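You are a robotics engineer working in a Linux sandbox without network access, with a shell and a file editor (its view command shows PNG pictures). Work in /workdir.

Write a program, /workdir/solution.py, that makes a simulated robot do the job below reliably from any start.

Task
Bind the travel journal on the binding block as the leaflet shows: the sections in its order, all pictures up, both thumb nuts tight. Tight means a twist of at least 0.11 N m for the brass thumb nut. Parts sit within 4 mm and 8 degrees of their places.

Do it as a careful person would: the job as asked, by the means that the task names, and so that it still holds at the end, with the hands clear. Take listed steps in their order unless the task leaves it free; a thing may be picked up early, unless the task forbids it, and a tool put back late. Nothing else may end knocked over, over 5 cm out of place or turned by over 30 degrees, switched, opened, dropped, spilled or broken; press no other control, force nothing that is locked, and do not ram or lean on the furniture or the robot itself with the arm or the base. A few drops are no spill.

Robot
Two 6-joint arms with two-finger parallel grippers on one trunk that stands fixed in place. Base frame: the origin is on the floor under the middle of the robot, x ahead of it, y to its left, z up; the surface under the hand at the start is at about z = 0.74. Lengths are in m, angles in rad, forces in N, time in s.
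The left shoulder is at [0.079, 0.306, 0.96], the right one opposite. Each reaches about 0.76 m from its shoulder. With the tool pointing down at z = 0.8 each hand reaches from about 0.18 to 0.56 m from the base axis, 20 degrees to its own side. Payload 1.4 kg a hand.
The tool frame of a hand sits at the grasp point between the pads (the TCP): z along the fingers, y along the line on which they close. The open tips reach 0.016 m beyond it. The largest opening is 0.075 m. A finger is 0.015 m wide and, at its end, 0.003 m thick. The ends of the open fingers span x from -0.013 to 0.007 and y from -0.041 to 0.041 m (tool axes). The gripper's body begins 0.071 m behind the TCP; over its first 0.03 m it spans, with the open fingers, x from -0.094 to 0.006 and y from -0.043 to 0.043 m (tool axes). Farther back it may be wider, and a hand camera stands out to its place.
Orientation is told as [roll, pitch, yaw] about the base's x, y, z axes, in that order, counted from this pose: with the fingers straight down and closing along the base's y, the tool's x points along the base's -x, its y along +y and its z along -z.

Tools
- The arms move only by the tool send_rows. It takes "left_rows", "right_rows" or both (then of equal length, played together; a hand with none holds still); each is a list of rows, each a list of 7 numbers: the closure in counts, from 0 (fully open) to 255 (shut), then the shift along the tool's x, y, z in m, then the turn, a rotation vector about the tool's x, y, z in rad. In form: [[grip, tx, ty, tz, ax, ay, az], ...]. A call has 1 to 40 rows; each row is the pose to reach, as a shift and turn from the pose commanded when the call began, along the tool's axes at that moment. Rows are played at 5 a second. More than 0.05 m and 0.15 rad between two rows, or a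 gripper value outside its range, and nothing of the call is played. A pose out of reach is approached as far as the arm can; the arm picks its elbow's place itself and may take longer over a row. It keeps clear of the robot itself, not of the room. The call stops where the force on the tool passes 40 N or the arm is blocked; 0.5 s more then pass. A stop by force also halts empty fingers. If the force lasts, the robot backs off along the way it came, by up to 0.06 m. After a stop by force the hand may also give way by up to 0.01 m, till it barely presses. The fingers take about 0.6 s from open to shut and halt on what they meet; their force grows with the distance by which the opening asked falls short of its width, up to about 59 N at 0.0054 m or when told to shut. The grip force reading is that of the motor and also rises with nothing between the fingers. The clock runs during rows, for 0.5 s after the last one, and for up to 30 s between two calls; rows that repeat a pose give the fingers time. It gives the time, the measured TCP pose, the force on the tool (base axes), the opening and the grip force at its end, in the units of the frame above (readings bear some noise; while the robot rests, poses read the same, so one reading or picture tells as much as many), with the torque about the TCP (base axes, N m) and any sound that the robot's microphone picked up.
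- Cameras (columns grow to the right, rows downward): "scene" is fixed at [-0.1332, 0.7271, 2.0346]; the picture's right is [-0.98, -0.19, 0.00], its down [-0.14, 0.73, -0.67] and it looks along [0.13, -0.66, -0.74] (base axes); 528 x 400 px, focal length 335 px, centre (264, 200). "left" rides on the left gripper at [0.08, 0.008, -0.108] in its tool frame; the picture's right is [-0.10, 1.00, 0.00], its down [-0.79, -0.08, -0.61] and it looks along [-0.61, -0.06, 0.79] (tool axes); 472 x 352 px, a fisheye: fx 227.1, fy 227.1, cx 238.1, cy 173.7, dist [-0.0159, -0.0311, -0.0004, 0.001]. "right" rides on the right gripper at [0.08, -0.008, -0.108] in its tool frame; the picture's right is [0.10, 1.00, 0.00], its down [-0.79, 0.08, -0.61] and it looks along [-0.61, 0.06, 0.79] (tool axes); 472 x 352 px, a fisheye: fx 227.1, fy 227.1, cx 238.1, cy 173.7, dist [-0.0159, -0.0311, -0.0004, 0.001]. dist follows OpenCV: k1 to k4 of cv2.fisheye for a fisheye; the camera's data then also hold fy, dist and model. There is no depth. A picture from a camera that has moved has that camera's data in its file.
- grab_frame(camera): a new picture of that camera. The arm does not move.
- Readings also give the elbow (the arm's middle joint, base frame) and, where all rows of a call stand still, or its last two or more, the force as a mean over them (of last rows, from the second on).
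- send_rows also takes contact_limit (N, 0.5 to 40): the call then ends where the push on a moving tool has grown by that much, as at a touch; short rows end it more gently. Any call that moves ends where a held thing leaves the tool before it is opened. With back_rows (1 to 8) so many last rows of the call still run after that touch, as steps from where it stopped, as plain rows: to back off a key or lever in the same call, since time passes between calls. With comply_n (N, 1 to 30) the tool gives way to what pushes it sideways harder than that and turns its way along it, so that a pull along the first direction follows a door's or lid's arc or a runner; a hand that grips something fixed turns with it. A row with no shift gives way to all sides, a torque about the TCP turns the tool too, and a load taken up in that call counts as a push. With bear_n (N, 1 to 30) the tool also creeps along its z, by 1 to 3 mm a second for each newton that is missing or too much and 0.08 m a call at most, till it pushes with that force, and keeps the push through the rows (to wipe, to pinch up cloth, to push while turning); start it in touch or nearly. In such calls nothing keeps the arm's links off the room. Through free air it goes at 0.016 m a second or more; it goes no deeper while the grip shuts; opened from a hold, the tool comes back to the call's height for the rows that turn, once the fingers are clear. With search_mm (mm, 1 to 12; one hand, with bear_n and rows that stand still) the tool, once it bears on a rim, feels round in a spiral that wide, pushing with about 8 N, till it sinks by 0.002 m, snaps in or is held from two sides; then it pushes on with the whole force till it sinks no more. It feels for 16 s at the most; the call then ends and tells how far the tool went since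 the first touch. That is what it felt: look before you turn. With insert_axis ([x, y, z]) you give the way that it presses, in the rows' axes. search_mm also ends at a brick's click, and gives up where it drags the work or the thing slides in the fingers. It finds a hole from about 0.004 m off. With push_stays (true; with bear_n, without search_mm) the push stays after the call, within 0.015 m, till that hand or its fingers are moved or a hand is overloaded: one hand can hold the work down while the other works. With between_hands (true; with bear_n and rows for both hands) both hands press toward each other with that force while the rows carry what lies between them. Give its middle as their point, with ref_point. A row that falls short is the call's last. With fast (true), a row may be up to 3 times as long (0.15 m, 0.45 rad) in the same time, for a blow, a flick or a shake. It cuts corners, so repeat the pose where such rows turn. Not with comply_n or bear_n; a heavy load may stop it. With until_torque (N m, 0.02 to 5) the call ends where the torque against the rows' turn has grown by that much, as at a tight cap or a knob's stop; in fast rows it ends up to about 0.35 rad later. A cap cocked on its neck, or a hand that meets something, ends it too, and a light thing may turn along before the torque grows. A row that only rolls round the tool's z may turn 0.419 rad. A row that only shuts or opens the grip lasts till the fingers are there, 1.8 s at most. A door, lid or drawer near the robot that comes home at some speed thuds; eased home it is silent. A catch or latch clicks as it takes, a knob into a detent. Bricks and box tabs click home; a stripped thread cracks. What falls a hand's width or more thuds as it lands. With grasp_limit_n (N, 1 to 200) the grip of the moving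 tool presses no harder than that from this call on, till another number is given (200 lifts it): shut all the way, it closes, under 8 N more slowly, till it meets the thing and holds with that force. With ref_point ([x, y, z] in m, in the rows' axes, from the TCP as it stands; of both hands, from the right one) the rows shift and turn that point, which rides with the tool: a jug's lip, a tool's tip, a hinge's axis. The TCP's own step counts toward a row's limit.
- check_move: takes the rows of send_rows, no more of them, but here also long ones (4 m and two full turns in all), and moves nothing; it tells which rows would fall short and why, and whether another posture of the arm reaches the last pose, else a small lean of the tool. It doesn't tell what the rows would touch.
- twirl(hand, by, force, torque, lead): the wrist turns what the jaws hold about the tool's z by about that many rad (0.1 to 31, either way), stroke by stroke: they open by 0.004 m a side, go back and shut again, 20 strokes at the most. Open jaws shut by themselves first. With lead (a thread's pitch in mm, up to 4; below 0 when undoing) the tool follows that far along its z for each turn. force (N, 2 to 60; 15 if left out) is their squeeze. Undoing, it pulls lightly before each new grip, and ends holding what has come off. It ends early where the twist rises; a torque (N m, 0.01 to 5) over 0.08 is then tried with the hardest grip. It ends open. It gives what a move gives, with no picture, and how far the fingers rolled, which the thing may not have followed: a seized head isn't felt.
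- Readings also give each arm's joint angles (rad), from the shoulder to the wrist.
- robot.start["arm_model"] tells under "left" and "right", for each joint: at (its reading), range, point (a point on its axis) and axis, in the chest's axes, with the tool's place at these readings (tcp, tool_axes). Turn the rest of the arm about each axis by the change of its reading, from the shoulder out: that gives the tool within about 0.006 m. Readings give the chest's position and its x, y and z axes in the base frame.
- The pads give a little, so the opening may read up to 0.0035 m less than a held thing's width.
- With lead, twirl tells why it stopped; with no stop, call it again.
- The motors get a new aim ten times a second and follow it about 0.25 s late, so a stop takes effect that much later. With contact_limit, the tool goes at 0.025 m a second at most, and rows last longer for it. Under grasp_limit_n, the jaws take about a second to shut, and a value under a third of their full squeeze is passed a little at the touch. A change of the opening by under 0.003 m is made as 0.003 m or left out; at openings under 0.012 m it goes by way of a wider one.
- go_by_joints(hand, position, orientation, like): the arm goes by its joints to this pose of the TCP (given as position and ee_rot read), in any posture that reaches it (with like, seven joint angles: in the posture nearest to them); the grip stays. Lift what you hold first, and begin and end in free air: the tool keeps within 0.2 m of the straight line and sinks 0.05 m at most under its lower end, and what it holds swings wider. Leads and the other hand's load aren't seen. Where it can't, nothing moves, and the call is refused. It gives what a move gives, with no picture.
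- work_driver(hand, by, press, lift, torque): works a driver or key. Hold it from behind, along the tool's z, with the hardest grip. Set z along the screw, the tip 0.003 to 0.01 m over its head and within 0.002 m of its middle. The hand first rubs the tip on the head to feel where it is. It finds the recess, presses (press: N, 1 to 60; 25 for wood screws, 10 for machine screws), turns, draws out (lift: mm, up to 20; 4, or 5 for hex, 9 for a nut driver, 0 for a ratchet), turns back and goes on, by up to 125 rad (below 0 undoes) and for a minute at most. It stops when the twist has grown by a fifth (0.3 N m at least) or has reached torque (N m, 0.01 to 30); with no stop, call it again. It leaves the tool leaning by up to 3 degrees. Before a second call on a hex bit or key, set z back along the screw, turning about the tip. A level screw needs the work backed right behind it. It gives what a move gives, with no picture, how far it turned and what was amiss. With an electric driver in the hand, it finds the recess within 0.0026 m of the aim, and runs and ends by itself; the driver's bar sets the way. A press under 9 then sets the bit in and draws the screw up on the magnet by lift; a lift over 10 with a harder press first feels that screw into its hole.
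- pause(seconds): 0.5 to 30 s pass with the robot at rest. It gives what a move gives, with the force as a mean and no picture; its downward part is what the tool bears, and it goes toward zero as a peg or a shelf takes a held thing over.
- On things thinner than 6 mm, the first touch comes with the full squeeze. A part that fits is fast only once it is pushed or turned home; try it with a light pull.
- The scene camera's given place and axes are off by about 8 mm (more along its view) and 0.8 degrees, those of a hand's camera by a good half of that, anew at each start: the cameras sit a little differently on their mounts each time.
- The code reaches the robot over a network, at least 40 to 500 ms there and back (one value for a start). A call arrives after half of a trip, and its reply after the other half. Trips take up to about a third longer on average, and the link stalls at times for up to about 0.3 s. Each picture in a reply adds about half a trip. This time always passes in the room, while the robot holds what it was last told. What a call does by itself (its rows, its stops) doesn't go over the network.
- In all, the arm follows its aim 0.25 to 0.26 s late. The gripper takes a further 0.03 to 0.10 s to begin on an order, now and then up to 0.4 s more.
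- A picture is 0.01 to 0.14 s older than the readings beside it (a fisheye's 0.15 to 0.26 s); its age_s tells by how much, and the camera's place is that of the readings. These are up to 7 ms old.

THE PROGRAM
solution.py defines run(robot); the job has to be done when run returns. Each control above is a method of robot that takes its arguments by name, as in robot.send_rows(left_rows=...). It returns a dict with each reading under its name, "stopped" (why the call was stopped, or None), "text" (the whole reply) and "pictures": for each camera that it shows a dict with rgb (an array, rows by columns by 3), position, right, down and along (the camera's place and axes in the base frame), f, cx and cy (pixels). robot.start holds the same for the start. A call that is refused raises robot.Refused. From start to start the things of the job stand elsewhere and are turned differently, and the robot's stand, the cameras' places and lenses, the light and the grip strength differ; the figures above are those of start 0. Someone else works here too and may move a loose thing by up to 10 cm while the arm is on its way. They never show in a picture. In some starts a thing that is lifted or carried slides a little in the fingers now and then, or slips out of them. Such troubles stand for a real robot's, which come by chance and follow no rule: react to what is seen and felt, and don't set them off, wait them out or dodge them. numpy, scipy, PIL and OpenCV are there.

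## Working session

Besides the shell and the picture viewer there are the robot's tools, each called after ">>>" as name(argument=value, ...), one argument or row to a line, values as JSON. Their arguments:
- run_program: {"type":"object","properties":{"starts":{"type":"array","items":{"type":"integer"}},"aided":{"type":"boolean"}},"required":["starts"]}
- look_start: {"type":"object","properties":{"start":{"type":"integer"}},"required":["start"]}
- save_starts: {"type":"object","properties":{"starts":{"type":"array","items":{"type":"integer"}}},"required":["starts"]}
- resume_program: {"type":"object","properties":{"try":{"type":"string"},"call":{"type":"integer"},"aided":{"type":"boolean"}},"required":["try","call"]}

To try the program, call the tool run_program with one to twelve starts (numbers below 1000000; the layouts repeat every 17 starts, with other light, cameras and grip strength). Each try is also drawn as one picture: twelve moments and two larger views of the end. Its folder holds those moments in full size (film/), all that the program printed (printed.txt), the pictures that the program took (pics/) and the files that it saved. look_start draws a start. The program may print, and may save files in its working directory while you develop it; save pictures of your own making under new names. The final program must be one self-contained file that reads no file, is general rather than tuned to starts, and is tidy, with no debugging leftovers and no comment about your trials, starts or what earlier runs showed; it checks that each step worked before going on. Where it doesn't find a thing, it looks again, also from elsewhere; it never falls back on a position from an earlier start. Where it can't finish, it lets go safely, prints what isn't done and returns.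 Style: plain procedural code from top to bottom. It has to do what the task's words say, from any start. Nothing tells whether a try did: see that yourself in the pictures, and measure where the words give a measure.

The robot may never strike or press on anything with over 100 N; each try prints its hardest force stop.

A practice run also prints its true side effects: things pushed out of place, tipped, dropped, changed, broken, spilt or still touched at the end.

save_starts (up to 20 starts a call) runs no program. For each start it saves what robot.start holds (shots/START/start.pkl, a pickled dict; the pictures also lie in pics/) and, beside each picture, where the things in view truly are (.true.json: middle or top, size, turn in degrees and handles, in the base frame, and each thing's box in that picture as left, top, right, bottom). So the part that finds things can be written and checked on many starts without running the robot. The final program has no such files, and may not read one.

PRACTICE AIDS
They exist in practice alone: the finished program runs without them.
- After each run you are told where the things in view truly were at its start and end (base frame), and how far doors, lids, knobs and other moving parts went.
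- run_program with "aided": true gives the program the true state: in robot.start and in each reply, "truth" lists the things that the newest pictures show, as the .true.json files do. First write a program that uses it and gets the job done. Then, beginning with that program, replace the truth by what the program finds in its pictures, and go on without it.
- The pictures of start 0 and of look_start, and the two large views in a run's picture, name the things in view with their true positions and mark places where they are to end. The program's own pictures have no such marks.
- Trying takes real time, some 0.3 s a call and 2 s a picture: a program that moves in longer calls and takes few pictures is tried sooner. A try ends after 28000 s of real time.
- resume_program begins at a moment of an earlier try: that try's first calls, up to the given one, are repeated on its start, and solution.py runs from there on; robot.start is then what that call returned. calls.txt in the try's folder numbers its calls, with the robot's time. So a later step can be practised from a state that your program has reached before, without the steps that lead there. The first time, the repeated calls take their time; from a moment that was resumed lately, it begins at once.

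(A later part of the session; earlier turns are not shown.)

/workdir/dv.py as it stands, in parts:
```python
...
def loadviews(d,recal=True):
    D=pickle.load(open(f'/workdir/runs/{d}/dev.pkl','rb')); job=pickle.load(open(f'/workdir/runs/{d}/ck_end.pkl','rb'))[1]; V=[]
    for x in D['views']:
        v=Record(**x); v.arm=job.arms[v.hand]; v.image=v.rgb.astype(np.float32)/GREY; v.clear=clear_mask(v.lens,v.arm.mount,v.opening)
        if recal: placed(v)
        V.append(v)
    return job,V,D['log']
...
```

```bash
cd /workdir && cat src/60_handling.py
```

```text
# ---------------------------------------------------------------- taking and putting down

# How far a held thing may have shifted and turned along the tool's axes.
LOOSENESS = {"plate": (0.003, 0.0005, 0.002, 0.02, 0.05, 0.01), "bar": (0.002, 0.0005, 0.002, 0.005, 0.005, 0.02),
             "washer": (0.002, 0.0005, 0.002, 0.008, 0.005, 0.008), "nut": (0.002, 0.0005, 0.002, 0.008, 0.005, 0.008)}
PLATE_SLIDES = list(product((0,), (0, 0.003), (0, -0.07, 0.07, -0.14, 0.14)))
SMALL_SLIDES = [(x, 0, 0) for x in (0, -0.002, 0.002, -0.004, 0.004, -0.006, 0.006)]


def grips(arm, width):
    return width - 0.0045 < arm.opening < width + 0.003


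def hold_at(arm, T):
    """The tool pose that puts the held thing at T."""
    return T @ inverse(arm.held.T)


def lift(job, arm, height, speed=0.05):
    move(job, arm, within_reach(arm, shifted(tool_of(arm), UP * height)), speed=speed, rest=1)


def see_held(job, view):
    """Measures how the held thing sits in the fingers, where it may have slid or tipped. Returns how far it has.

    A small part looks the same when it is nearer and higher, so its height is kept as it was felt.
    """
    arm, held, tool = view.arm, view.arm.held, tool_at(view.arm, view.q)
    if not grips(arm, held.grasp.width):
        raise RuntimeError("the %s has left the fingers" % held.name)
    small, fits = held.name not in PAINTS, []
    for x, z, pitch in SMALL_SLIDES if small else PLATE_SLIDES:
        guess = tool @ pose(PAD_POINT + (x, 0, z), turn((0, pitch, 0))) @ pose(-PAD_POINT) @ held.T
        lever = np.kron(np.eye(2), tool[:3, :3])
        lever[:3, 3:] = np.cross(tool[:3, :3].T, guess[:3, 3] - apply(tool, PAD_POINT)).T
        covariance = lever @ np.diag(LOOSENESS[kind_of(held.name)]) ** 2 @ lever.T
        if small:
            covariance -= np.outer(covariance[2], covariance[2]) / (covariance[2, 2] + 1e-9)
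            fits.append(fit_outline(view, slid_to(view, guess, (tool @ held.T)[2, 3]), outline_of(held.name), covariance, (3, 2, 2)))
        else:
            fits.append(fit_flat(view, guess, outline_of(held.name), covariance, (6, 4, 3, 2)))
        if fits[0].support > 0.8:
            break
    fit = max(fits, key=lambda fit: worth(fit) * ((1.9 if small else 1.3) if fit is fits[0] else 1))
    if fit.support < (0.65 if small else 0.45) or fit.seen < 0.3:
        return 0.0
    before, held.T = held.T, inverse(tool) @ fit.T
    return np.linalg.norm(apply(held.T, corners_of(held.name)) - apply(before, corners_of(held.name)), axis=1).max()


def feel_floor(job, name, plan, view, T):
    """Touches what a low part lies on with the open fingers, as its height is hard to see. Returns its pose by that."""
    arm, goal, tips = plan.arm, T @ plan.grasp.T, hand_points(plan.grasp.gap)
    floor = T[2, 3] - table_height(T, kind_of(name)) + TABLE_Z
    over = apply(goal, tips)[:, 2].min() - floor
    if not -0.001 < over < 0.004:
        return T
    move(job, arm, shifted(goal, UP * 0.008), within_reach(arm, shifted(goal, UP * (-over - 0.006))), speed=0.03)
    return slid_to(view, T, T[2, 3] + apply(tool_of(arm), tips)[:, 2].min() + 0.001 - floor)


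def pick(job, name, plan):
    """Takes a thing; False if it was not as expected."""
    arm, g, thing = plan.arm, plan.grasp, job.things[name]
    arm.gap = g.gap
    above = thing.T @ g.T
    job.failed_grasps.append(above)
    above = shifted(above, UP * (apply(thing.T, corners_of(name))[:, 2].max() + 0.01 - apply(above, hand_points(g.gap))[:, 2].min()))
    travel(job, arm, within_reach(arm, above))
    view = look(job, arm)
    T = see(job, view, name)
    if T is None or (name == "back" and holes_first(view, T) is not T):
        job.things[name].sure = False
        return False
    if name in NUTS + WASHERS:
        T = feel_floor(job, name, plan, view, T)
    goal = T @ g.T
    move(job, arm, shifted(goal, UP * 0.008), goal, speed=0.03)
    settle(job, arm, goal, within=(0.001, 0.0012, 0.015, 0.02), tries=3)
    before = tool_of(arm)
    blocked = before[2, 3] - goal[2, 3] > 0.003
    if not blocked:
        set_grip(job, arm, 0, GRIP_FORCE[kind_of(name)] * (1 + 7 * abs(g.point[0])), 7)
    if blocked or not grips(arm, g.width):
        job.things[name].sure = False
        set_grip(job, arm, g.gap, rows=4)
        lift(job, arm, 0.03)
        return False
    arm.held = Record(name=name, T=inverse(before) @ T, points=corners_of(name), grasp=g, origin=T)
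    arm.held.T[1, 3] -= apply(arm.held.T, g.point)[1]
    del job.things[name], job.failed_grasps[-1]
    lift(job, arm, 0.02, speed=0.04)
    see_held(job, look(job, arm))
    return True


def let_go(job, arm, rise=0.03):
    held = arm.held
    job.things[held.name], arm.held = thing_at(tool_of(arm) @ held.T, sure=False), None
    set_grip(job, arm, held.grasp.gap, rows=4)
    lift(job, arm, rise)


def put_down(job, arm, goal):
    """Puts the held thing down at a stop on its way."""
    name, origin = arm.held.name, arm.held.origin
    travel(job, arm, within_reach(arm, hold_at(arm, shifted(goal.T, UP * 0.015))))
    see_held(job, look(job, arm))
    T = hold_at(arm, goal.T)
    lowest = apply(goal.T, corners_of(name))[:, 2].min() if name in PAINTS else apply(T, load_points(arm))[:, 2].min()
    T = shifted(T, UP * (goal.floor + 0.0005 - lowest))
    move(job, arm, shifted(T, UP * 0.008), T, speed=0.03)
    let_go(job, arm)
    thing = job.things[name]
    if name in PAINTS:
        job.things[name] = thing_at(levelled(thing.T, goal.floor + thickness(name)), level=abs(goal.floor - REST_Z) < 1e-6)
    else:
        stance = thing.T if is_lying(thing.T) else upright(thing.T)
        height = goal.floor - TABLE_Z + table_height(stance, kind_of(name))
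        job.things[name] = thing_at(shifted(stance, UP * (height - stance[2, 3])), goal.floor == BLOCK_Z, not is_lying(origin))


def slide(job, name, contact, direction, length):
    """Slides a thing with the shut fingertips, after the plates that lie in its way."""
    length, ahead = free_way(job, name, contact, direction, length)
    if ahead:
        find(job, ahead)
        gap = (job.things[ahead].T[:3, 3] - job.things[name].T[:3, 3]) @ direction - 2 * PLATE_HALF[1]
        if gap - length < FINGER_ROOM:
            slide(job, ahead, contact, direction, length - gap + FINGER_ROOM + 0.004)
            gap = (job.things[ahead].T[:3, 3] - job.things[name].T[:3, 3]) @ direction - 2 * PLATE_HALF[1]
            length = min(length, gap - 0.8 * FINGER_ROOM)
    hook = plan_hook(job, name, contact, direction, length) if length > 0.003 else None
    if hook is None:
        return
    arm, thing = hook.arm, job.things[name]
    arm.gap = 0.0
    top = apply(thing.T, corners_of(name))[:, 2].max()
    rise = top + 0.008 - apply(hook.first, hand_points(0))[:, 2].min()
    travel(job, arm, within_reach(arm, shifted(hook.first, UP * rise)))
    move(job, arm, hook.first, speed=0.03)
    settle(job, arm, hook.first, within=(0.003, 0.001, 0.05, 0.05), tries=2)
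    job.things[name] = thing_at(pushed(thing.T, contact, direction, length), sure=False)
    move(job, arm, hook.last, speed=0.03)
    move(job, arm, within_reach(arm, shifted(hook.last, UP * rise - 0.004 * direction)), rest=1)
    find(job, name)


def fetch(job, name, goals, rise):
    """Takes a thing in a grasp that suits one of the goals. It may be slid nearer or change hands on the way."""
    def best_plan(T):
        grasps = grasps_for(name, T)
        direct = None if is_lying(T) else plan_move(job, name, T, grasps, goals, rise)
        if cost_of(direct) <= 2 or (direct and stops >= 2):
            return direct
        relay = plan_move(job, name, T, grasps, stops_for(job, name, spare_places(job, name, T), goals, rise), 0.015)
        return min(direct, relay, key=cost_of)

    stops = 0
    for _ in range(12):
        find(job, name)
        T = job.things[name].T
        plan = best_plan(T)
        way = plan_slide(job, name, lambda T: cost_of(best_plan(T)), cost_of(plan)) if plan is None or plan.grasp.cost > 1.3 else None
        if way:
            slide(job, name, way.contact, way.direction, way.length)
            if distance(job.things[name].T, T) > 0.005:
                continue
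        if plan is None:
            raise RuntimeError("there is no way to take the %s" % name)
        if pick(job, name, plan):
            if any(plan.goal is goal for goal in goals):
                return plan
            put_down(job, plan.arm, plan.goal)
            stops += 1
    raise RuntimeError("the %s could not be taken" % name)


def free_hands(job):
    """After a mishap: notes what was lost, puts down what is still held and lifts the hands."""
    for arm in job.arms.values():
        take_readings(job, job.robot.pause(seconds=1.0))
        held = arm.held
        if held and not grips(arm, held.grasp.width):
            job.things[held.name] = thing_at(levelled(tool_of(arm) @ held.T, REST_Z), sure=False)
            arm.held = None
        elif held:
            lift(job, arm, max(TRAVEL_Z - apply(tool_of(arm), load_points(arm))[:, 2].min(), 0.001), speed=0.03)
            g = Record(**{**vars(held.grasp), "T": inverse(held.T)})
            plan = plan_move(job, held.name, None, [g], spare_places(job, held.name, tool_of(arm) @ held.T), 0.015, [arm])
            floor = apply(held.origin, corners_of(held.name))[:, 2].min()
            put_down(job, arm, plan.goal if plan else goal_at(held.origin, floor=floor))
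        elif arm.opening < arm.gap - 0.002 or (arm.gap == 0 and arm.opening > 0.002):
            set_grip(job, arm, min(arm.opening + 0.012, FULL_OPENING), rows=4)


def persist(job, step, *arguments):
    """Tries a step till it has worked; after a few mishaps the last one is passed on."""
    mishap = None
    for _ in range(6):
        try:
            if mishap:
                free_hands(job)
            if "block" in job.things and not job.things["block"].sure:
                find_block(job)
            return step(job, *arguments)
        except (RuntimeError, job.robot.Refused) as error:
            mishap = error
    raise RuntimeError(mishap)
```

```bash
cd /workdir && cat t53.py && cat harness.py | head -150 && ls runs | tail -20
```

```text
from dv import *
job,V,log=loadviews(sys.argv[1],False)
for v in V:
    if int(sys.argv[2])<=v.n<=int(sys.argv[3]) and v.held:
        name,H=v.held; T=v.T@inverse(v.mount)@H
        print(v.n,v.tag[:12],'est',np.round(apply(T,(0,0,.0295))*1e3,1),'yaw %.1f'%np.degrees(yaw_of(T)),'H',np.round(H[:3,3]*1e3,1),[(t['centre'],t['yaw'],t['tilt']) for t in v.truth or [] if 'bar' in t['name'] and 'centre' in t],[(t['centre'],t['yaw']) for t in v.truth or [] if 'block' in t['name'] and 'centre' in t], np.round(v.things['block'][:3,3]*1e3,1))

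# ================================================================ development harness (not part of the final program)
import pickle, sys, time, traceback, os
np.set_printoptions(linewidth=220, suppress=True, precision=2)
RESUME = None
STOP_AFTER = None
TR = Record(file=None, depth=0, robot=None)


class Spy:
    def __init__(s, robot, n=0):
        s.r = robot; s.start = robot.start; s.Refused = robot.Refused; s.n = n; s.t = robot.start.get('time', 0)
        s.truth = robot.start.get('truth'); s.log = []; s.views = []; s.tag = ''; s.last = robot.start

    def __getattr__(s, n):
        f = getattr(s.r, n)

        def g(**k):
            s.n += 1
            try:
                r = f(**k)
            except s.Refused as e:
                say(f'[REFUSED {n}: {e}]'); raise
            s.t = r.get('time', s.t); s.truth = r.get('truth', s.truth)
            if 'left_position' in r: s.last = r
            s.log.append((s.n, n, k, {a: b for a, b in r.items() if a not in ('pictures', 'truth')}))
            if r.get('stopped'): say(f'[STOPPED {n}: {r["stopped"]}]')
            for line in r.get('text', '').splitlines():
                if 'sound' in line.lower() or 'heard' in line.lower(): say('[SOUND ' + line + ']')
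            return r
        return g


def say(text):
    TR.file.write(f'{TR.robot.n:4d} {TR.robot.t:6.0f} ' + ' ' * TR.depth + text + '\n'); TR.file.flush()


def brief(x):
    if x is None or isinstance(x, (bool, np.bool_, str, int)): return str(x)
    if isinstance(x, (float, np.floating)): return f'{x:.4g}'
    if isinstance(x, np.ndarray) and x.shape == (4, 4):
        return '<%.1f %.1f %.1f y%.1f l%.1f>' % (*(x[:3, 3] * 1e3), np.degrees(yaw_of(x)), np.degrees(np.arccos(np.clip(abs(x[2, 2]), 0, 1))))
    if isinstance(x, np.ndarray): return str(np.round(x * 1e3, 1)) if x.size < 7 else '.'
    if isinstance(x, Record):
        d = vars(x)
        if 'robot' in d: return ''
        if 'hand' in d and 'image' not in d: return x.hand[0].upper()
        if 'grasp' in d and 'goal' in d:
            g = x.grasp; R = g.T[:3, :3]
            return f"{x.arm.hand[0].upper()} c{x.cost:.1f} p{brief(g.point)} t{np.degrees(g.tilt):.0f} r{np.degrees(np.arcsin(R[2,1])):.0f} y{np.degrees(np.arctan2(-R[0,1],R[1,1])):.0f}" + (' via' + brief(x.goal.T) if x.goal.floor else '')
        if 'support' in d: return f"fit s{x.support:.2f} v{x.seen:.2f} m{d.get('merit', 0):.2f} {brief(x.T)}"
        if 'low' in d and 'tilt' in d: return f"{x.arm.hand[0].upper()} t{np.degrees(x.tilt):.0f} {x.low:.2f}..{x.high:.2f}"
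        if 'first' in d: return f"{x.arm.hand[0].upper()} {brief(x.first)} {brief(x.last)}"
        if 'contact' in d: return f"c{brief(x.contact)} d{brief(x.direction)} l{x.length:.3f}"
        return ''
    if isinstance(x, (tuple, list)): return '(' + ','.join(brief(y) for y in x) + ')' if len(x) < 5 else '.'
    return ''


def traced(name, nest, args=True, when=None):
    f = globals()[name]

    def g(*a, **k):
        caller = sys._getframe(1).f_code.co_name
        if when and caller not in when: return f(*a, **k)
        head = name + ' ' + (' '.join(filter(None, (brief(x) for x in a))) if args else '')
        if nest: say(head); TR.depth += 1
        t0 = time.process_time()
        try:
            r = f(*a, **k)
        except RuntimeError as e:
            if not getattr(e, 'said', 0): say(f'!! {name}: {e}'); e.said = 1
            raise
        finally:
            TR.depth -= nest
        dt = time.process_time() - t0
        if not nest: say(head + ' -> ' + brief(r) + (f' ({dt:.0f}s cpu)' if dt > 3 else ''))
        elif r is not None: say(' ' + name + ' -> ' + brief(r))
        return r
    globals()[name] = g


for _n in 'survey feel_nut set_bar stand_bar_on_block lay_plate put_washer put_nut square_stack tighten pick put_down slide inspect_small inspect_plate find_block free_hands bar_is_seated plate_is_down clear_away'.split():
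    if _n in globals(): traced(_n, 1, _n != 'put_down')
for _n in 'see see_held too_high rub_in feel_floor plan_slide plan_hook plan_strokes grip_nut likely_places'.split():
    if _n in globals(): traced(_n, 0, _n in ('see', 'likely_places'))
traced('plan_move', 0, False); traced('settle', 0, False); traced('swing', 0, False); traced("look_at_block", 0, False)
traced('fit_outline', 0, False, ("block_in", "plate_is_down", 'grip_nut', 'see', 'inspect_plate'))
traced('fit_small', 0, False, ('see', 'bar_is_seated', 'thread_ring', 'tighten', 'inspect_small'))
_set_grip = set_grip


def set_grip(job, arm, gap, *a, **k):
    _set_grip(job, arm, gap, *a, **k)
    if gap == 0: say(f'shut -> {arm.opening * 1e3:.1f}')


_look = look


def look(job, arm):
    v = _look(job, arm); r = job.robot
    r.views.append(dict(n=r.n, tag=sys._getframe(1).f_code.co_name + ':' + r.tag, hand=arm.hand, q=v.q, T=v.T.copy(),
                        rgb=np.round(v.image * GREY).astype(np.uint8), opening=arm.opening, mount=arm.mount, lens=arm.lens, truth=r.truth,
                        held=None if arm.held is None else (arm.held.name, arm.held.T.copy()), things={k: t.T.copy() for k, t in job.things.items()}))
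    return v


def checkpoint(job, name):
    r = job.robot; job.robot = None
    pickle.dump((r.n, job), open(f'ck_{name}.pkl', 'wb')); job.robot = r
    say(f'## checkpoint {name}')


_persist = persist
STEP = Record(k=0)


def persist(job, step, *arguments):
    TR.job = job
    job.robot.tag = arguments[0] if arguments else ''
    if RESUME and STEP.k <= RESUME[1]:
        if STEP.k == RESUME[1]:
            n, old = pickle.load(open(f'/workdir/runs/{RESUME[0]}/ck_{RESUME[1]}.pkl', 'rb'))
            old.robot = job.robot; old.robot.n = n; vars(job).update(vars(old))
        elif STEP.k == 0:
            job.order = pickle.load(open(f'/workdir/runs/{RESUME[0]}/ck_0.pkl', 'rb'))[1].order
        STEP.k += 1
        return
    if STOP_AFTER is not None and STEP.k > STOP_AFTER: return
    _persist(job, step, *arguments)
    checkpoint(job, STEP.k); STEP.k += 1


_run = run


def run(robot):
    TR.file = open('trace.txt', 'w'); TR.robot = Spy(robot); STEP.k = 0; TR.depth = 0
    try:
        _run(TR.robot)
    except Exception:
        say(traceback.format_exc()); print(traceback.format_exc()[-600:])
    finally:
        pickle.dump(dict(views=TR.robot.views, log=TR.robot.log), open('dev.pkl', 'wb')); checkpoint(TR.job, 'end')
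        text = open('trace.txt').read()
        print(f'calls {TR.robot.n} t {TR.robot.t:.0f} pictures {len(TR.robot.views)} mishaps {text.count("!!")}')
027_start2
027_start9
028_start4
029_start14
029_start16
029_start2
029_start4
030_start2
031_start0
031_start16
031_start2
031_start4
032_start1
032_start10
032_start11
032_start15
032_start3
032_start4
032_start7
032_start8
```

```bash
cd /workdir && cat src/30_arms.py
```

```text
# ---------------------------------------------------------------- moving the soft arms

FULL_OPENING = 0.075
GEAR_PLAY = 1e-3 * np.array([2.8, 0, 0, 0.5, 1.6, 1.1])
WORK_POSTURE = np.array([0.0, 0.6, 1.55, 1.0, np.pi / 2, 0.0])
JOINT_GIVE = 1e-3 * np.array([0, 7.0, -5.6, -17.0, -13.6, 0])


def camera_pose(picture):
    axes = np.array([picture["right"], picture["down"], picture["along"]]).T
    return pose(picture["position"], turn(turn_of(axes)))


def new_arm(hand, start):
    q, picture = read_joints(start, hand), start["pictures"][hand]
    tool = forward(hand, q)
    mount = inverse(tool) @ camera_pose(picture)
    return Record(hand=hand, q=q, joints=start[hand + "_joint angles"], play=np.zeros(6), command=tool, calls=0, sense=np.zeros(6),
                  gap=FULL_OPENING, opening=FULL_OPENING, twist=0.0, berth=0.022, held=None, mount=mount,
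                  lens=make_lens(picture), gains=np.ones(3), offsets=np.zeros(6), shift=np.zeros(3), wrist=np.eye(4))


def tool_at(arm, q):
    """Where the fingers truly are when the joints read q."""
    return shifted(forward(arm.hand, q + arm.offsets + JOINT_GIVE * (q - WORK_POSTURE)), arm.shift) @ arm.wrist


def tool_of(arm):
    return tool_at(arm, arm.q + arm.play)


def joints_at(arm, T):
    q = joints_for(arm.hand, shifted(T @ inverse(arm.wrist), -arm.shift)) - arm.offsets
    return WORK_POSTURE + (q - WORK_POSTURE) / (1 + JOINT_GIVE)


def joint_room(q):
    """How far the joint nearest to its limit is from it."""
    return np.minimum(q - JOINT_LOW, JOINT_HIGH - q).min(-1)


def body_room(arm, q, gap=FULL_OPENING):
    """How far the hand may still come toward the robot's crossbeam and shoulders."""
    tips = gap / 2 + 0.0035
    corners = [(x, side * y, z) for side in (1, -1) for x, y, z in (
        (0.006, tips, 0.016), (-0.006, tips, 0.016), (0.006, tips + 0.014, -0.035), (-0.114, 0.045, -0.035), (0.095, 0.012, -0.121),
        (-0.053, 0.063, -0.054), (0.001, 0.063, -0.054), (-0.053, 0.063, -0.067), (0.001, 0.063, -0.067))]
    x, y, z = np.moveaxis(apply(forward(arm.hand, q), corners), -1, 0)
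    beam = np.linalg.norm(np.maximum([x - BEAM_FRONT, np.abs(y) - 0.426, z - BEAM_TOP, BEAM_BOTTOM - z], 0), axis=0)
    shoulder = np.linalg.norm([x - SHOULDER_X, np.abs(y) - SHOULDER_Y, np.maximum(z - 1.0, 0)], axis=0) - 0.05
    return np.minimum(beam, shoulder).min(-1) - arm.berth


def room_at(arm, poses, gap=FULL_OPENING):
    """The joint angles for many poses, and the room that is left there; a millimetre from the body counts as 0.02 rad."""
    q = joints_at(arm, poses)
    room = joint_room(q)
    near = (poses[..., 0, 3] < 0.35) & (room > -0.1)
    room[near] = np.minimum(room[near], 20 * body_room(arm, q[near], gap))
    return q, room


def friction(hand, q):
    """How far each joint sags past its command, and how far it trails it."""
    wrist = chain(hand, q)[2][4]
    out = np.hypot(wrist[0] - SHOULDER_X, wrist[1] - SIDE[hand] * SHOULDER_Y) - 0.4
    return (1e-3 * np.array([0, 3 + 12 * out, 2.5, 0, 0, 0]),
            1e-3 * np.array([5.8, 22.5 + 62 * out, 12.5, 9, 10, 8.5]))


def take_up_play(arm, q):
    arm.play = np.clip(arm.play - (q - arm.q), -GEAR_PLAY, GEAR_PLAY)
    arm.q = q


def take_readings(job, reply):
    for hand, arm in job.arms.items():
        take_up_play(arm, read_joints(reply, hand))
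        arm.joints, arm.opening, arm.twist = reply[hand + "_joint angles"], reply[hand + "_opening"], reply[hand + "_ft_torque"][2]


def resting_command(arm):
    """The commanded pose under which the joints stay where they are."""
    return forward(arm.hand, np.clip(arm.q - friction(arm.hand, arm.q)[0], JOINT_LOW - 0.03, JOINT_HIGH + 0.03))


def pin_command(job, arm):
    """Commands the pose that the arm has, so that the commanded pose is known again: a stop resets it, and it drifts."""
    T = resting_command(arm)
    angles = Rotation.from_matrix(T[:3, :3] @ TOOL_DOWN).as_euler("xyz")
    try:
        reply = job.robot.go_by_joints(hand=arm.hand, position=T[:3, 3].tolist(), orientation=angles.tolist(), like=list(arm.joints))
    except job.robot.Refused:
        return
    take_readings(job, reply)
    arm.command, arm.sense, arm.calls = T, np.zeros(6), 0


def send(job, arm, commands, **options):
    """Plays commanded poses, one a row. Returns why the robot stopped, or None."""
    poses = [arm.command]
    for T in commands:
        step = difference(T, poses[-1])
        count = int(max(np.linalg.norm(step[:3]) / 0.048, np.linalg.norm(step[3:]) / 0.145)) + 1
        poses += [between(poses[-1], T, k / count) for k in range(1, count + 1)]
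    grip = float(np.clip(255 * (1 - arm.gap / FULL_OPENING), 0, 255))
    poses = poses[1:]
    while poses:
        rows = []
        for T in poses[:40]:
            relative = inverse(arm.command) @ T
            rows.append([grip] + relative[:3, 3].tolist() + turn_of(relative[:3, :3]).tolist())
            if np.linalg.norm(rows[-1][4:]) > 2.8:
                break
        reply = job.robot.send_rows(**{arm.hand + "_rows": rows}, **options)
        arm.command, poses, arm.calls = poses[len(rows) - 1], poses[len(rows):], arm.calls + 1
        take_readings(job, reply)
        if reply["stopped"] or "out of reach" in reply["text"]:
            arm.berth += 0.003 * ("robot's body" in reply["text"])
            for each in job.arms.values():
                each.command = resting_command(each)
                pin_command(job, each)
            return reply["stopped"] or "a pose was out of reach"
    return None


def command_for(arm, motors):
    return forward(arm.hand, np.clip(motors, JOINT_LOW - (0, 0, 0.1, 0.04, 0.04, 0.035), JOINT_HIGH + 0.035))


def follow(job, arm, path, rest=2, **options):
    """Leads the arm along joint angles, commanding each joint ahead by its friction."""
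    level, sense = arm.q + arm.play, np.zeros(6)
    levels, senses = [level], [sense]
    for q in path:
        moving = np.abs(q - level) > 0.002
        sense = np.where(moving, np.sign(q - level), sense)
        level = np.where(moving | (sense * (q - level) > 0), q, level)
        levels.append(level)
        senses.append(sense)
    commands = []
    for level, sense, coming in zip(levels, senses, senses[1:] + senses[-1:]):
        sag, band = friction(arm.hand, level)
        lead = np.where(coming != sense, 0.7 * coming, sense)
        motor = level + np.where(lead == 0, -arm.play, lead * (band + GEAR_PLAY))
        commands.append(command_for(arm, motor - sag))
    for level in levels[1:len(levels) // 2]:
        take_up_play(arm, level)
    arm.sense = senses[-1]
    stopped = send(job, arm, commands + commands[-1:] * rest, **options)
    if stopped:
        raise RuntimeError("the %s arm was stopped: %s" % (arm.hand, stopped))


def eased(length, limit):
    """Shares of a way, one a row, that start and end gently; length and limit are in the same unit."""
    count = int(np.ceil(length / limit))
    steps = np.minimum(np.minimum(np.arange(1, count + 3), np.arange(count + 2, 0, -1)) ** 1.5 / 5, 1)
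    return np.cumsum(steps) / steps.sum()


def straight_path(arm, start, goal, speed):
    step = difference(goal, start)
    length = max(np.linalg.norm(step[:3]), 0.2 * np.linalg.norm(step[3:]), 1e-6)
    return [joints_at(arm, between(start, goal, share)) for share in eased(length, speed / 5)]


def move(job, arm, *goals, speed=0.05, rest=2):
    """Moves the fingers in straight lines through the poses."""
    path, start = [], tool_of(arm)
    for goal in goals:
        path += straight_path(arm, start, goal, speed)
        start = goal
    if min(joint_room(q) for q in path) < min(-0.06, joint_room(arm.q) - 0.03):
        raise RuntimeError("a pose is out of the %s arm's reach" % arm.hand)
    follow(job, arm, path, rest)


def sunk(arm, q, point, height):
    """The joint angles at which the shoulder alone has brought a point of the tool to this height."""
    for _ in range(3):
        at = apply(tool_at(arm, q), point)
        q = q + np.eye(6)[1] * (at[2] - height) / (bearing(arm, at)[1] - 0.02)
    return q


def correction(q, slopes, error, movers):
    """A small step of the joints that takes an error away; those that are of little use are left alone."""
    give = movers * np.array([0.005, 0.012, 0.008, 0.02, 0.02, 0.03]) ** 2
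    for _ in range(3):
        step = give * (slopes.T @ np.linalg.solve(slopes * give @ slopes.T + np.eye(6), error))
        stuck = np.where(step > 0, q + step > JOINT_HIGH + 0.02, q + step < JOINT_LOW - 0.02)
        give = np.where(stuck | (np.linalg.norm(slopes * step, axis=0) < 0.35), 0, give)
    return np.where(give > 0, step, 0)


def settle(job, arm, goal, point=(0, 0, 0.012), within=(0.0007, 0.001, 0.02, 0.012), tries=5, ahead=False):
    """Corrects what friction left: within holds the level, height, tilt and turn errors allowed at a point of the tool.

    The wrist does it if it can, as it moves more finely. With ahead, the goal is to be met when the shoulder sinks.
    """
    allowed = np.array(within)[[0, 0, 1, 2, 2, 3]]
    goal = goal @ pose(point)

    def miss(q):
        return difference(goal, tool_at(arm, sunk(arm, q, point, goal[2, 3]) if ahead else q) @ pose(point)) / allowed

    for attempt in range(tries + 1):
        q = arm.q + arm.play
        error = miss(q)
        worst = max(np.hypot(*error[:2]), np.abs(error[2:]).max())
        if attempt == tries or worst < 1:
            return worst
        slopes = np.array([(error - miss(q + 1e-4 * e)) / 1e-4 for e in np.eye(6)]).T
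        step = correction(q, slopes, error, np.array([0, not ahead, 0, 1, 1, 1]))
        if np.abs(error - slopes @ step).max() > 0.8:
            step = correction(q, slopes, error, np.array([1, not ahead, 1, 1, 1, 1]))
        sag, band = friction(arm.hand, q)
        sense = np.sign(step)
        fresh = q + step - sag + sense * (band + GEAR_PLAY)
        further = np.clip(joints_for(arm.hand, arm.command) + 0.9 * step, fresh - 0.008, fresh + 0.008)
        motors = np.where(sense == 0, arm.q - sag, np.where(sense == arm.sense, further, fresh))
        arm.sense = sense
        stopped = send(job, arm, [command_for(arm, motors)] * 3)
        if stopped:
            raise RuntimeError("the %s arm was stopped: %s" % (arm.hand, stopped))


def set_grip(job, arm, gap, force=None, rows=2):
    """Opens or shuts the fingers to a gap while the joints stay where they are."""
    arm.gap, arm.sense = gap, np.zeros(6)
    send(job, arm, [resting_command(arm)] * rows, **({"grasp_limit_n": force} if force else {}))


def look(job, arm):
    picture = job.robot.grab_frame(camera=arm.hand)["pictures"][arm.hand]
    return placed(Record(arm=arm, q=arm.q + arm.play, lens=arm.lens, image=balanced(picture["rgb"] / GREY, arm.gains),
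                         clear=clear_mask(arm.lens, arm.mount, arm.opening)))


def placed(view):
    """Sets the view's camera pose by what is now known of the arm."""
    view.T = tool_at(view.arm, view.q) @ view.arm.mount
    return view


# ---------------------------------------------------------------- learning where the hands truly are

# Per arm: six joint offsets, the fingers' error in the work posture, and a shift and turn of the hand.
ERROR_SPREAD = np.array([0.012, 0.018, 0.018, 0.06, 0.04, 0.06, 0.003, 0.003, 0.008] + [0.0012] * 3 + [0.006] * 3)
POSE_NOISE = np.diag([0.0007] * 3 + [0.004] * 3) ** 2


def set_errors(arm, errors):
    arm.offsets = errors[:6]
    arm.shift = errors[6:9] + (forward(arm.hand, WORK_POSTURE) - forward(arm.hand, WORK_POSTURE + arm.offsets))[:3, 3]
    arm.wrist = pose(errors[9:12], turn(errors[12:]))


def note_sighting(job, view, fit, place):
    """Keeps a sighting of a thing that lies level; place is shared by all sightings of it at that spot."""
    weight = fit.info @ np.linalg.inv(3 * np.eye(6) + POSE_NOISE @ fit.info)
    job.sightings.append(Record(arm=view.arm, q=view.q, seen=inverse(view.T @ inverse(view.arm.mount)) @ fit.T,
                                weight=(weight + weight.T) / 2, place=place))


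def calibrate(job, rounds=2):
    """Finds the arms' errors and the things' places that agree best with all sightings."""
    places = list({id(s.place): s.place for s in job.sightings}.values())
    column = {id(place): 30 + 3 * k for k, place in enumerate(places)}
    home = {hand: jacobian(hand, WORK_POSTURE)[:3] for hand in HANDS}
    prior = np.r_[np.tile(ERROR_SPREAD ** -2.0, 2), np.ones(3 * len(places))]
    for _ in range(rounds):
        normal, slope = np.diag(prior), -prior * np.r_[job.errors, np.zeros(3 * len(places))]
        for s in job.sightings:
            _, axes, points = chain(s.arm.hand, s.q + s.arm.offsets)
            tool = tool_at(s.arm, s.q)
            thing, R = tool @ s.seen, tool[:3, :3]
            slopes = np.zeros((6, 18))
            slopes[:, :6] = np.vstack([np.cross(axes, thing[:3, 3] - s.arm.shift - points).T - home[s.arm.hand], np.transpose(axes)])
            slopes[:3, 6:9], slopes[:3, 9:12] = np.eye(3), R
            slopes[:, 12:15] = np.vstack([np.cross(R.T, thing[:3, 3] - tool[:3, 3]).T, R])
            slopes[[0, 1, 5], [15, 16, 17]] = -1
            error = difference(s.place.T, thing)
            weight = s.weight / (1 + error @ s.weight @ error / 25)
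            at = np.r_[15 * HANDS.index(s.arm.hand) + np.arange(15), column[id(s.place)] + np.arange(3)]
            normal[np.ix_(at, at)] += slopes.T @ weight @ slopes
            slope[at] += slopes.T @ weight @ error
        step = np.linalg.solve(normal, slope)
        job.errors = job.errors + step[:30]
        for k, hand in enumerate(HANDS):
            set_errors(job.arms[hand], job.errors[15 * k:15 * k + 15])
        for place in places:
            x, y, yaw = step[column[id(place)]:][:3]
            place.T = nudged(place.T, np.array([x, y, 0, 0, 0, yaw]))
```

```bash
cd /workdir && cat dv.py && cat src/52_finding.py | sed -n 150,226p && python - <<'E'
from dv import *
job,V,log=loadviews('032_start8',False)
for v in V:
    if v.held and v.held[0]=='bar' and 'look_at_block' in v.tag:
        print(v.n,[t for t in v.truth if 'bar' in t['name'] or 'block' in t['name']]);break
E
```

```text
import glob,pickle,sys
for f in sorted(glob.glob('/workdir/src/*.py')): exec(compile(open(f).read(),f,'exec'))
np.set_printoptions(linewidth=220,suppress=True,precision=2)
def nominal(h):
    R=Rotation.from_rotvec([-0.4967,-0.5476,1.6012] if h=='left' else [-0.5334,-0.4838,1.4155]).as_matrix()
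    return pose((0.08,0.008*SIDE[h],-0.108),R)
def oldviews(d):
    log=pickle.load(open(f'/workdir/runs/{d}/log.pkl','rb')); last=log[0][2]; V=[]; prev={h:None for h in HANDS}; cmd={}
    for n,k,r in log:
        if r and 'left_position' in r: last=r
        if n=='cmd': cmd[k['h']]=pose(k['p'],k['R'])
        if n=='grab_frame':
            h=k['camera']; pic=r['pictures'][h]; Tt=read_pose(last,h)
            V.append(Record(hand=h,rgb=pic['rgb'],image=pic['rgb'].astype(np.float32)/110,lens=make_lens(pic),opening=last[h+'_opening'],tool=Tt,q=joints_for(h,Tt),qc=joints_for(h,cmd[h]),reply=last))
    M={}
    for h in HANDS:
        w=[v for v in V if v.hand==h and v.tool[2,3]>1.1 and v.opening>0.07]
        if w: M[h],s=find_mount(w[0],nominal(h),w[0].opening); print(d,h,difference(M[h],nominal(h))*1e3,round(s,2))
        else: M[h]=nominal(h)
    for v in V: v.mount=M[v.hand]; v.T=v.tool@v.mount; v.clear=clear_mask(v.lens,v.mount,v.opening)
    return V
def draw(view,items,sc=3,box=None,mask=True):
    rgb=view.rgb.copy()
    if mask: rgb[...,2]=np.where(view.clear>0,rgb[...,2],np.maximum(rgb[...,2],110))
    im=cv2.resize(rgb[...,::-1],None,fx=sc,fy=sc,interpolation=cv2.INTER_CUBIC)
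    for uv,col in items:
        for u in np.reshape(uv,(-1,2)): cv2.circle(im,tuple(np.round(((u+0.5)*sc-0.5)*16).astype(int).tolist()),16,col,-1,cv2.LINE_AA,shift=4)
    if box is not None: x,y,w,h=[int(b*sc) for b in box]; im=im[max(y,0):y+h,max(x,0):x+w]
    return np.ascontiguousarray(im[::-1,::-1])
def fitpts(view,f):
    if not f.count: return []
    return [(f.found.pixels[f.good],(0,255,0)),(f.found.pixels[~f.good],(0,0,255))]
def sheet(ims,out,cols):
    H=max(i.shape[0] for i in ims); W=max(i.shape[1] for i in ims)
    ims=[cv2.copyMakeBorder(i,0,H-i.shape[0]+2,0,W-i.shape[1]+2,0) for i in ims]
    while len(ims)%cols: ims.append(np.zeros_like(ims[0]))
    cv2.imwrite(out,np.vstack([np.hstack(ims[i:i+cols]) for i in range(0,len(ims),cols)]))
COLS=[(200,0,0),(0,140,0),(0,0,220),(160,0,160),(0,140,200),(120,120,0),(0,0,0),(120,120,120)]
def plot(series,w=300,h=260,title='',line=True):
    im=np.full((h,w,3),255,np.uint8); X=np.concatenate([s[0] for s in series]); Y=np.concatenate([s[1] for s in series])
    x0,x1,y0,y1=X.min(),X.max()+1e-9,Y.min(),Y.max()+1e-9
    f=lambda x,y:(int(30+(x-x0)/(x1-x0)*(w-36)),int(h-16-(y-y0)/(y1-y0)*(h-30)))
    def ticks(a,b):
        s=10**np.floor(np.log10((b-a)/2.5)); s*=[1,2,5][int(np.searchsorted([2,5],(b-a)/2.5/s))]; return np.arange(np.ceil(a/s),b/s)*s
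    for t in ticks(x0,x1): cv2.line(im,f(t,y0),f(t,y1),(220,220,220)); cv2.putText(im,f'{t:g}',(f(t,y0)[0]-8,h-3),0,0.35,(0,0,0))
    for t in ticks(y0,y1): cv2.line(im,f(x0,t),f(x1,t),(220,220,220)); cv2.putText(im,f'{t:g}',(1,f(x0,t)[1]+3),0,0.35,(0,0,0))
    for k,(x,y) in enumerate(series):
        P=[f(a,b) for a,b in zip(x,y)]
        if line: cv2.polylines(im,[np.array(P)],False,COLS[k%8],1,cv2.LINE_AA)
        for p in P: cv2.circle(im,p,1+(not line),COLS[k%8],-1)
    cv2.putText(im,title,(34,11),0,0.4,(0,0,0)); return im
def rect(view,P,z,u0,u1,v0,v1,res=0.00025,grid=10):
    U,W=np.meshgrid(np.arange(u0,u1,res)+res/2,np.arange(v1,v0,-res)-res/2); uv=project(view,apply(P,np.stack([U,W,U*0+z],-1)))
    im=cv2.remap(view.rgb,uv.astype(np.float32),None,cv2.INTER_CUBIC)[...,::-1].copy(); ov=im.copy()
    for x in range(int(np.ceil(u0*1000/grid))*grid,int(u1*1000)+1,grid):
        c=int(round((x/1000-u0)/res)); cv2.line(ov,(c,0),(c,9999),(255,255,255) if x else (0,255,255))
        if x%(2*grid)==0: cv2.putText(im,str(x),(c+2,10),0,0.4,(255,255,255));cv2.putText(ov,str(x),(c+2,10),0,0.4,(255,255,255))
    for y in range(int(np.ceil(v0*1000/grid))*grid,int(v1*1000)+1,grid):
        c=int(round((v1-y/1000)/res)); cv2.line(ov,(0,c),(9999,c),(255,255,255) if y else (0,255,255))
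        if y%(2*grid)==0: cv2.putText(im,str(y),(2,c-2),0,0.4,(255,255,255));cv2.putText(ov,str(y),(2,c-2),0,0.4,(255,255,255))
    return cv2.addWeighted(im,0.7,ov,0.3,0)
NAMES={'black':'back','brown':'front','binding':'block'}
def truth_poses(T):
    out={}
    for t in T:
        if 'yaw' not in t: continue
        n=t['name'].split()[0]; n=NAMES.get(n,n)
        if 'section' in t['name'] or 'cover' in t['name']: out[n]=flat_pose(*t['centre'][:2],t['centre'][2]+0.002,np.radians(t['yaw']))
        elif n=='block': out[n]=flat_pose(*t['centre'][:2],0.77,np.radians(t['yaw']))
    return out
def quiet(f,*a):
    import io,contextlib
    with contextlib.redirect_stdout(io.StringIO()): return f(*a)

# ---- dev harness
import os,time,traceback
class Spy:
    def __init__(s,robot,n=0): s.r=robot; s.start=robot.start; s.Refused=robot.Refused; s.n=n; s.last=robot.start; s.t=robot.start.get('time',0); s.truth=robot.start.get('truth'); s.log=[]; s.views=[]; s.tag=''
    def __getattr__(s,n):
        f=getattr(s.r,n)
        def g(**k):
            s.n+=1
            r=f(**k); s.t=r.get('time',s.t); s.truth=r.get('truth',s.truth)
            if 'left_position' in r: s.last=r
            s.log.append((s.n,n,k,{a:b for a,b in r.items() if a not in('pictures','truth')}))
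            if r.get('stopped'): print(f'   [call {s.n} {n} stopped: {r["stopped"]}]')
            return r
        return g
_look=look
def look(job,arm):
    v=_look(job,arm); r=job.robot
    r.views.append(dict(n=r.n,tag=sys._getframe(1).f_code.co_name+':'+r.tag,hand=arm.hand,q=v.q,T=v.T.copy(),rgb=np.round(v.image*GREY).astype(np.uint8),opening=arm.opening,mount=arm.mount,lens=arm.lens,truth=r.truth,held=None if arm.held is None else (arm.held.name,arm.held.T.copy()),things={k:t.T.copy() for k,t in job.things.items()}))
    return v
def checkpoint(job,name):
    r=job.robot; job.robot=None
    pickle.dump((r.n,job),open(f'ck_{name}.pkl','wb')); job.robot=r; print(f'## checkpoint {name} call {r.n} t={r.t}')
def restore(robot,path):
    n,job=pickle.load(open(path,'rb')); job.robot=Spy(robot,n); return job
def finish(job):
    r=job.robot; pickle.dump(dict(views=r.views,log=r.log),open('dev.pkl','wb')); checkpoint(job,'end')
def loadviews(d,recal=True):
    D=pickle.load(open(f'/workdir/runs/{d}/dev.pkl','rb')); job=pickle.load(open(f'/workdir/runs/{d}/ck_end.pkl','rb'))[1]; V=[]
    for x in D['views']:
        v=Record(**x); v.arm=job.arms[v.hand]; v.image=v.rgb.astype(np.float32)/GREY; v.clear=clear_mask(v.lens,v.arm.mount,v.opening)
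        if recal: placed(v)
        V.append(v)
    return job,V,D['log']
def mm(T): return np.round(np.r_[T[:3,3]*1000,np.degrees(yaw_of(T))],1)
def show(V,out='v/a.png',cols=3,sc=1.2):
    ims=[]
    for v in V:
        im=cv2.resize(np.ascontiguousarray(v.rgb[::-1,::-1,::-1]),None,fx=sc,fy=sc,interpolation=cv2.INTER_CUBIC)
        cv2.putText(im,f'{v.n} {v.hand[0]} {v.tag}',(3,14),0,0.45,(0,255,255),1); ims.append(im)
    sheet(ims,out,cols)
def all_truth(job):
    out=[]
    for T in [job.robot.start.get('truth')]+[v['truth'] for v in job.robot.views]:
        for t in T or []:
            if 'centre' in t and not any(o['name']==t['name'] and np.linalg.norm(np.subtract(o['centre'],t['centre']))<0.004 for o in out): out.append(t)
    return out
def report(job):
    T=truth_poses(all_truth(job))
    print('errors',job.errors[:15]*1e3,job.errors[15:]*1e3,len(job.sightings))
    for n in FLAT_THINGS:
        print(n,(mm(job.things[n].T)-mm(T[n])) if n in job.things and n in T else 'MISSING' if n not in job.things else 'notruth',end='; ')
    print()
def recal(job,V):
    V=[v for v in V if v.tag[:5]!='learn' and 'hand' not in v.tag]
    for it in range(2):
        job.sightings=[]
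        for v in V:
            for n in FLAT_THINGS:
                t=job.things[n]; f=fit_outline(placed(v),t.T,outline_of(n),CLOSE*2,(5,3,2.5,2))
                if f.support>0.65 and f.seen>0.45 and distance(v.T,t.T)<0.3: note_sighting(job,v,f,t)
        calibrate(job,3)
    for v in V: placed(v)
def truth_shift(job):
    T=truth_poses(job.truth); return np.r_[np.median([job.things[n].T[:2,3]-T[n][:2,3] for n in T if n in job.things],0),0]
def zoom(v,p,half=0.02,size=240,items=(),gamma=1):
    c=project(v,p); r=half*v.lens.f/np.linalg.norm(np.subtract(p,v.T[:3,3])); k=size/(2*r)
    A=np.array([[-k,0,size/2+k*c[0]],[0,-k,size/2+k*c[1]]]); im=cv2.warpAffine((255*(v.rgb[...,::-1]/255.)**gamma).astype(np.uint8),A,(size,size),flags=cv2.INTER_CUBIC)
    for uv,col in items:
        for u in np.reshape(uv,(-1,2)): cv2.circle(im,tuple(np.round((A@np.r_[u,1])*16).astype(int).tolist()),14,col,-1,cv2.LINE_AA,shift=4)
    return im
def read_pose(reply, hand):
    return pose(reply[hand + "_position"], Rotation.from_euler("xyz", reply[hand + "_ee_rot"]).as_matrix() @ TOOL_DOWN)


def views_round(job, point):
    return [look_at(job, point + offset, 0.12, swing) for offset, swing in (
        ((0, 0, 0), 0), ((-0.03, 0.06, 0), 1.1), ((-0.03, -0.06, 0), -1.1), ((-0.1, 0, 0), 0))]


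def likely_places(job, views, name):
    if name in PAINTS:
        fits = [fit for view in views for fit in plate_places(view, name, (TABLE_Z + 0.01, BLOCK_Z + 0.015))]
        return [fit.T for fit in sorted(fits, key=lambda fit: -fit.count)[:2]]
    kind, parts = kind_of(name), [other for other in job.things if other not in FLAT_THINGS]
    places = small_places(job, views, kind, list(job.things))[:2] + small_places(job, views, kind, parts)[:2]
    places += agreed_places([(view, fit) for view in views for fit in spot_on_block(job, past_things(job, view, parts), kind)], kind)[:1]
    likely = []
    for place in sorted(places, key=lambda place: -place.weight):
        if place.weight > 0.4 and has_room(job, place.T, name) and all(distance(place.T, T) > 0.01 for T in likely):
            likely.append(place.T)
    return likely


def find(job, name):
    """Makes sure where a thing is: it looks where the thing was, then round that place, then everywhere."""
    inspect = inspect_plate if name in PAINTS else inspect_small
    if name in job.things and (job.things[name].sure or inspect(job, name)):
        job.things[name].sure = True
        return
    last = job.things.pop(name, None)
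    for search in range(0 if last else 1, 3):
        views = survey_views(job, (0.05 * (search - 1), 0, 0)) if search else views_round(job, np.r_[last.T[:2, 3], REST_Z])
        for T in likely_places(job, views, name):
            job.things[name] = thing_at(T, sure=False)
            if inspect(job, name):
                job.things[name].sure = True
                return
            del job.things[name]
    raise RuntimeError("the %s is not to be found" % name)


def stack_height(job):
    return sum(thickness(name) for name, thing in job.things.items() if name in PAINTS and thing.on_block is not None)


def note_on_block(job, name, T):
    """Notes that a part has its place, given in the block's frame."""
    job.things[name] = thing_at(job.things["block"].T @ T)
    job.things[name].on_block = T


def see_block(job, view):
    """The block's pose as this view has it; what lies on the block goes with it."""
    loaded = "bar" in job.things and job.things["bar"].on_block is not None
    clear = past_load(view)
    if loaded:
        clear = without(clear, apply(job.things["block"].T, box_corners((-0.087, -0.031, 0), (0.087, 0.031, stack_height(job)))))
    B = see(job, clear, "block", block_outline(not loaded), 0.12)
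    placed(view)
    for thing in job.things.values():
        if thing.on_block is not None:
            thing.T = job.things["block"].T @ thing.on_block
    return B


def find_block(job):
    """Finds the block again, by the top plate once it bears one."""
    stack = [name for name, thing in job.things.items() if name in PAINTS and thing.on_block is not None]
    top = max(stack, key=lambda name: job.things[name].on_block[2, 3]) if stack else "block"
    for swing, away in ((0, 0.1), (0.75, 0.14), (-0.75, 0.14)):
        view = look_at(job, job.things[top].T[:3, 3], away, swing)
        if see_block(job, view) is not None:
            job.things["block"].sure = True
            return
        fit = spot_flat(view, top, job.things[top].T[2, 3], CLOSE)
        if fit:
            turned = abs(wrap(yaw_of(fit.T) - yaw_of(job.things["block"].T))) > np.pi / 2
            job.things["block"] = thing_at(levelled(fit.T @ flat_pose(0, 0, 0, np.pi * turned), BLOCK_Z), level=True)
    raise RuntimeError("the block is not to be found")
55 [{'name': 'binding block', 'centre': [0.498, 0.091, 0.755], 'size': [0.204, 0.1, 0.03], 'yaw': -84.0, 'tilt': 0, 'foot_top_z': [0.74, 0.77]}, {'name': 'brass post bar', 'centre': [0.493, 0.089, 0.814], 'size': [0.018, 0.054, 0.059], 'yaw': -129.0, 'tilt': 2, 'foot_top_z': [0.784, 0.844]}]
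```

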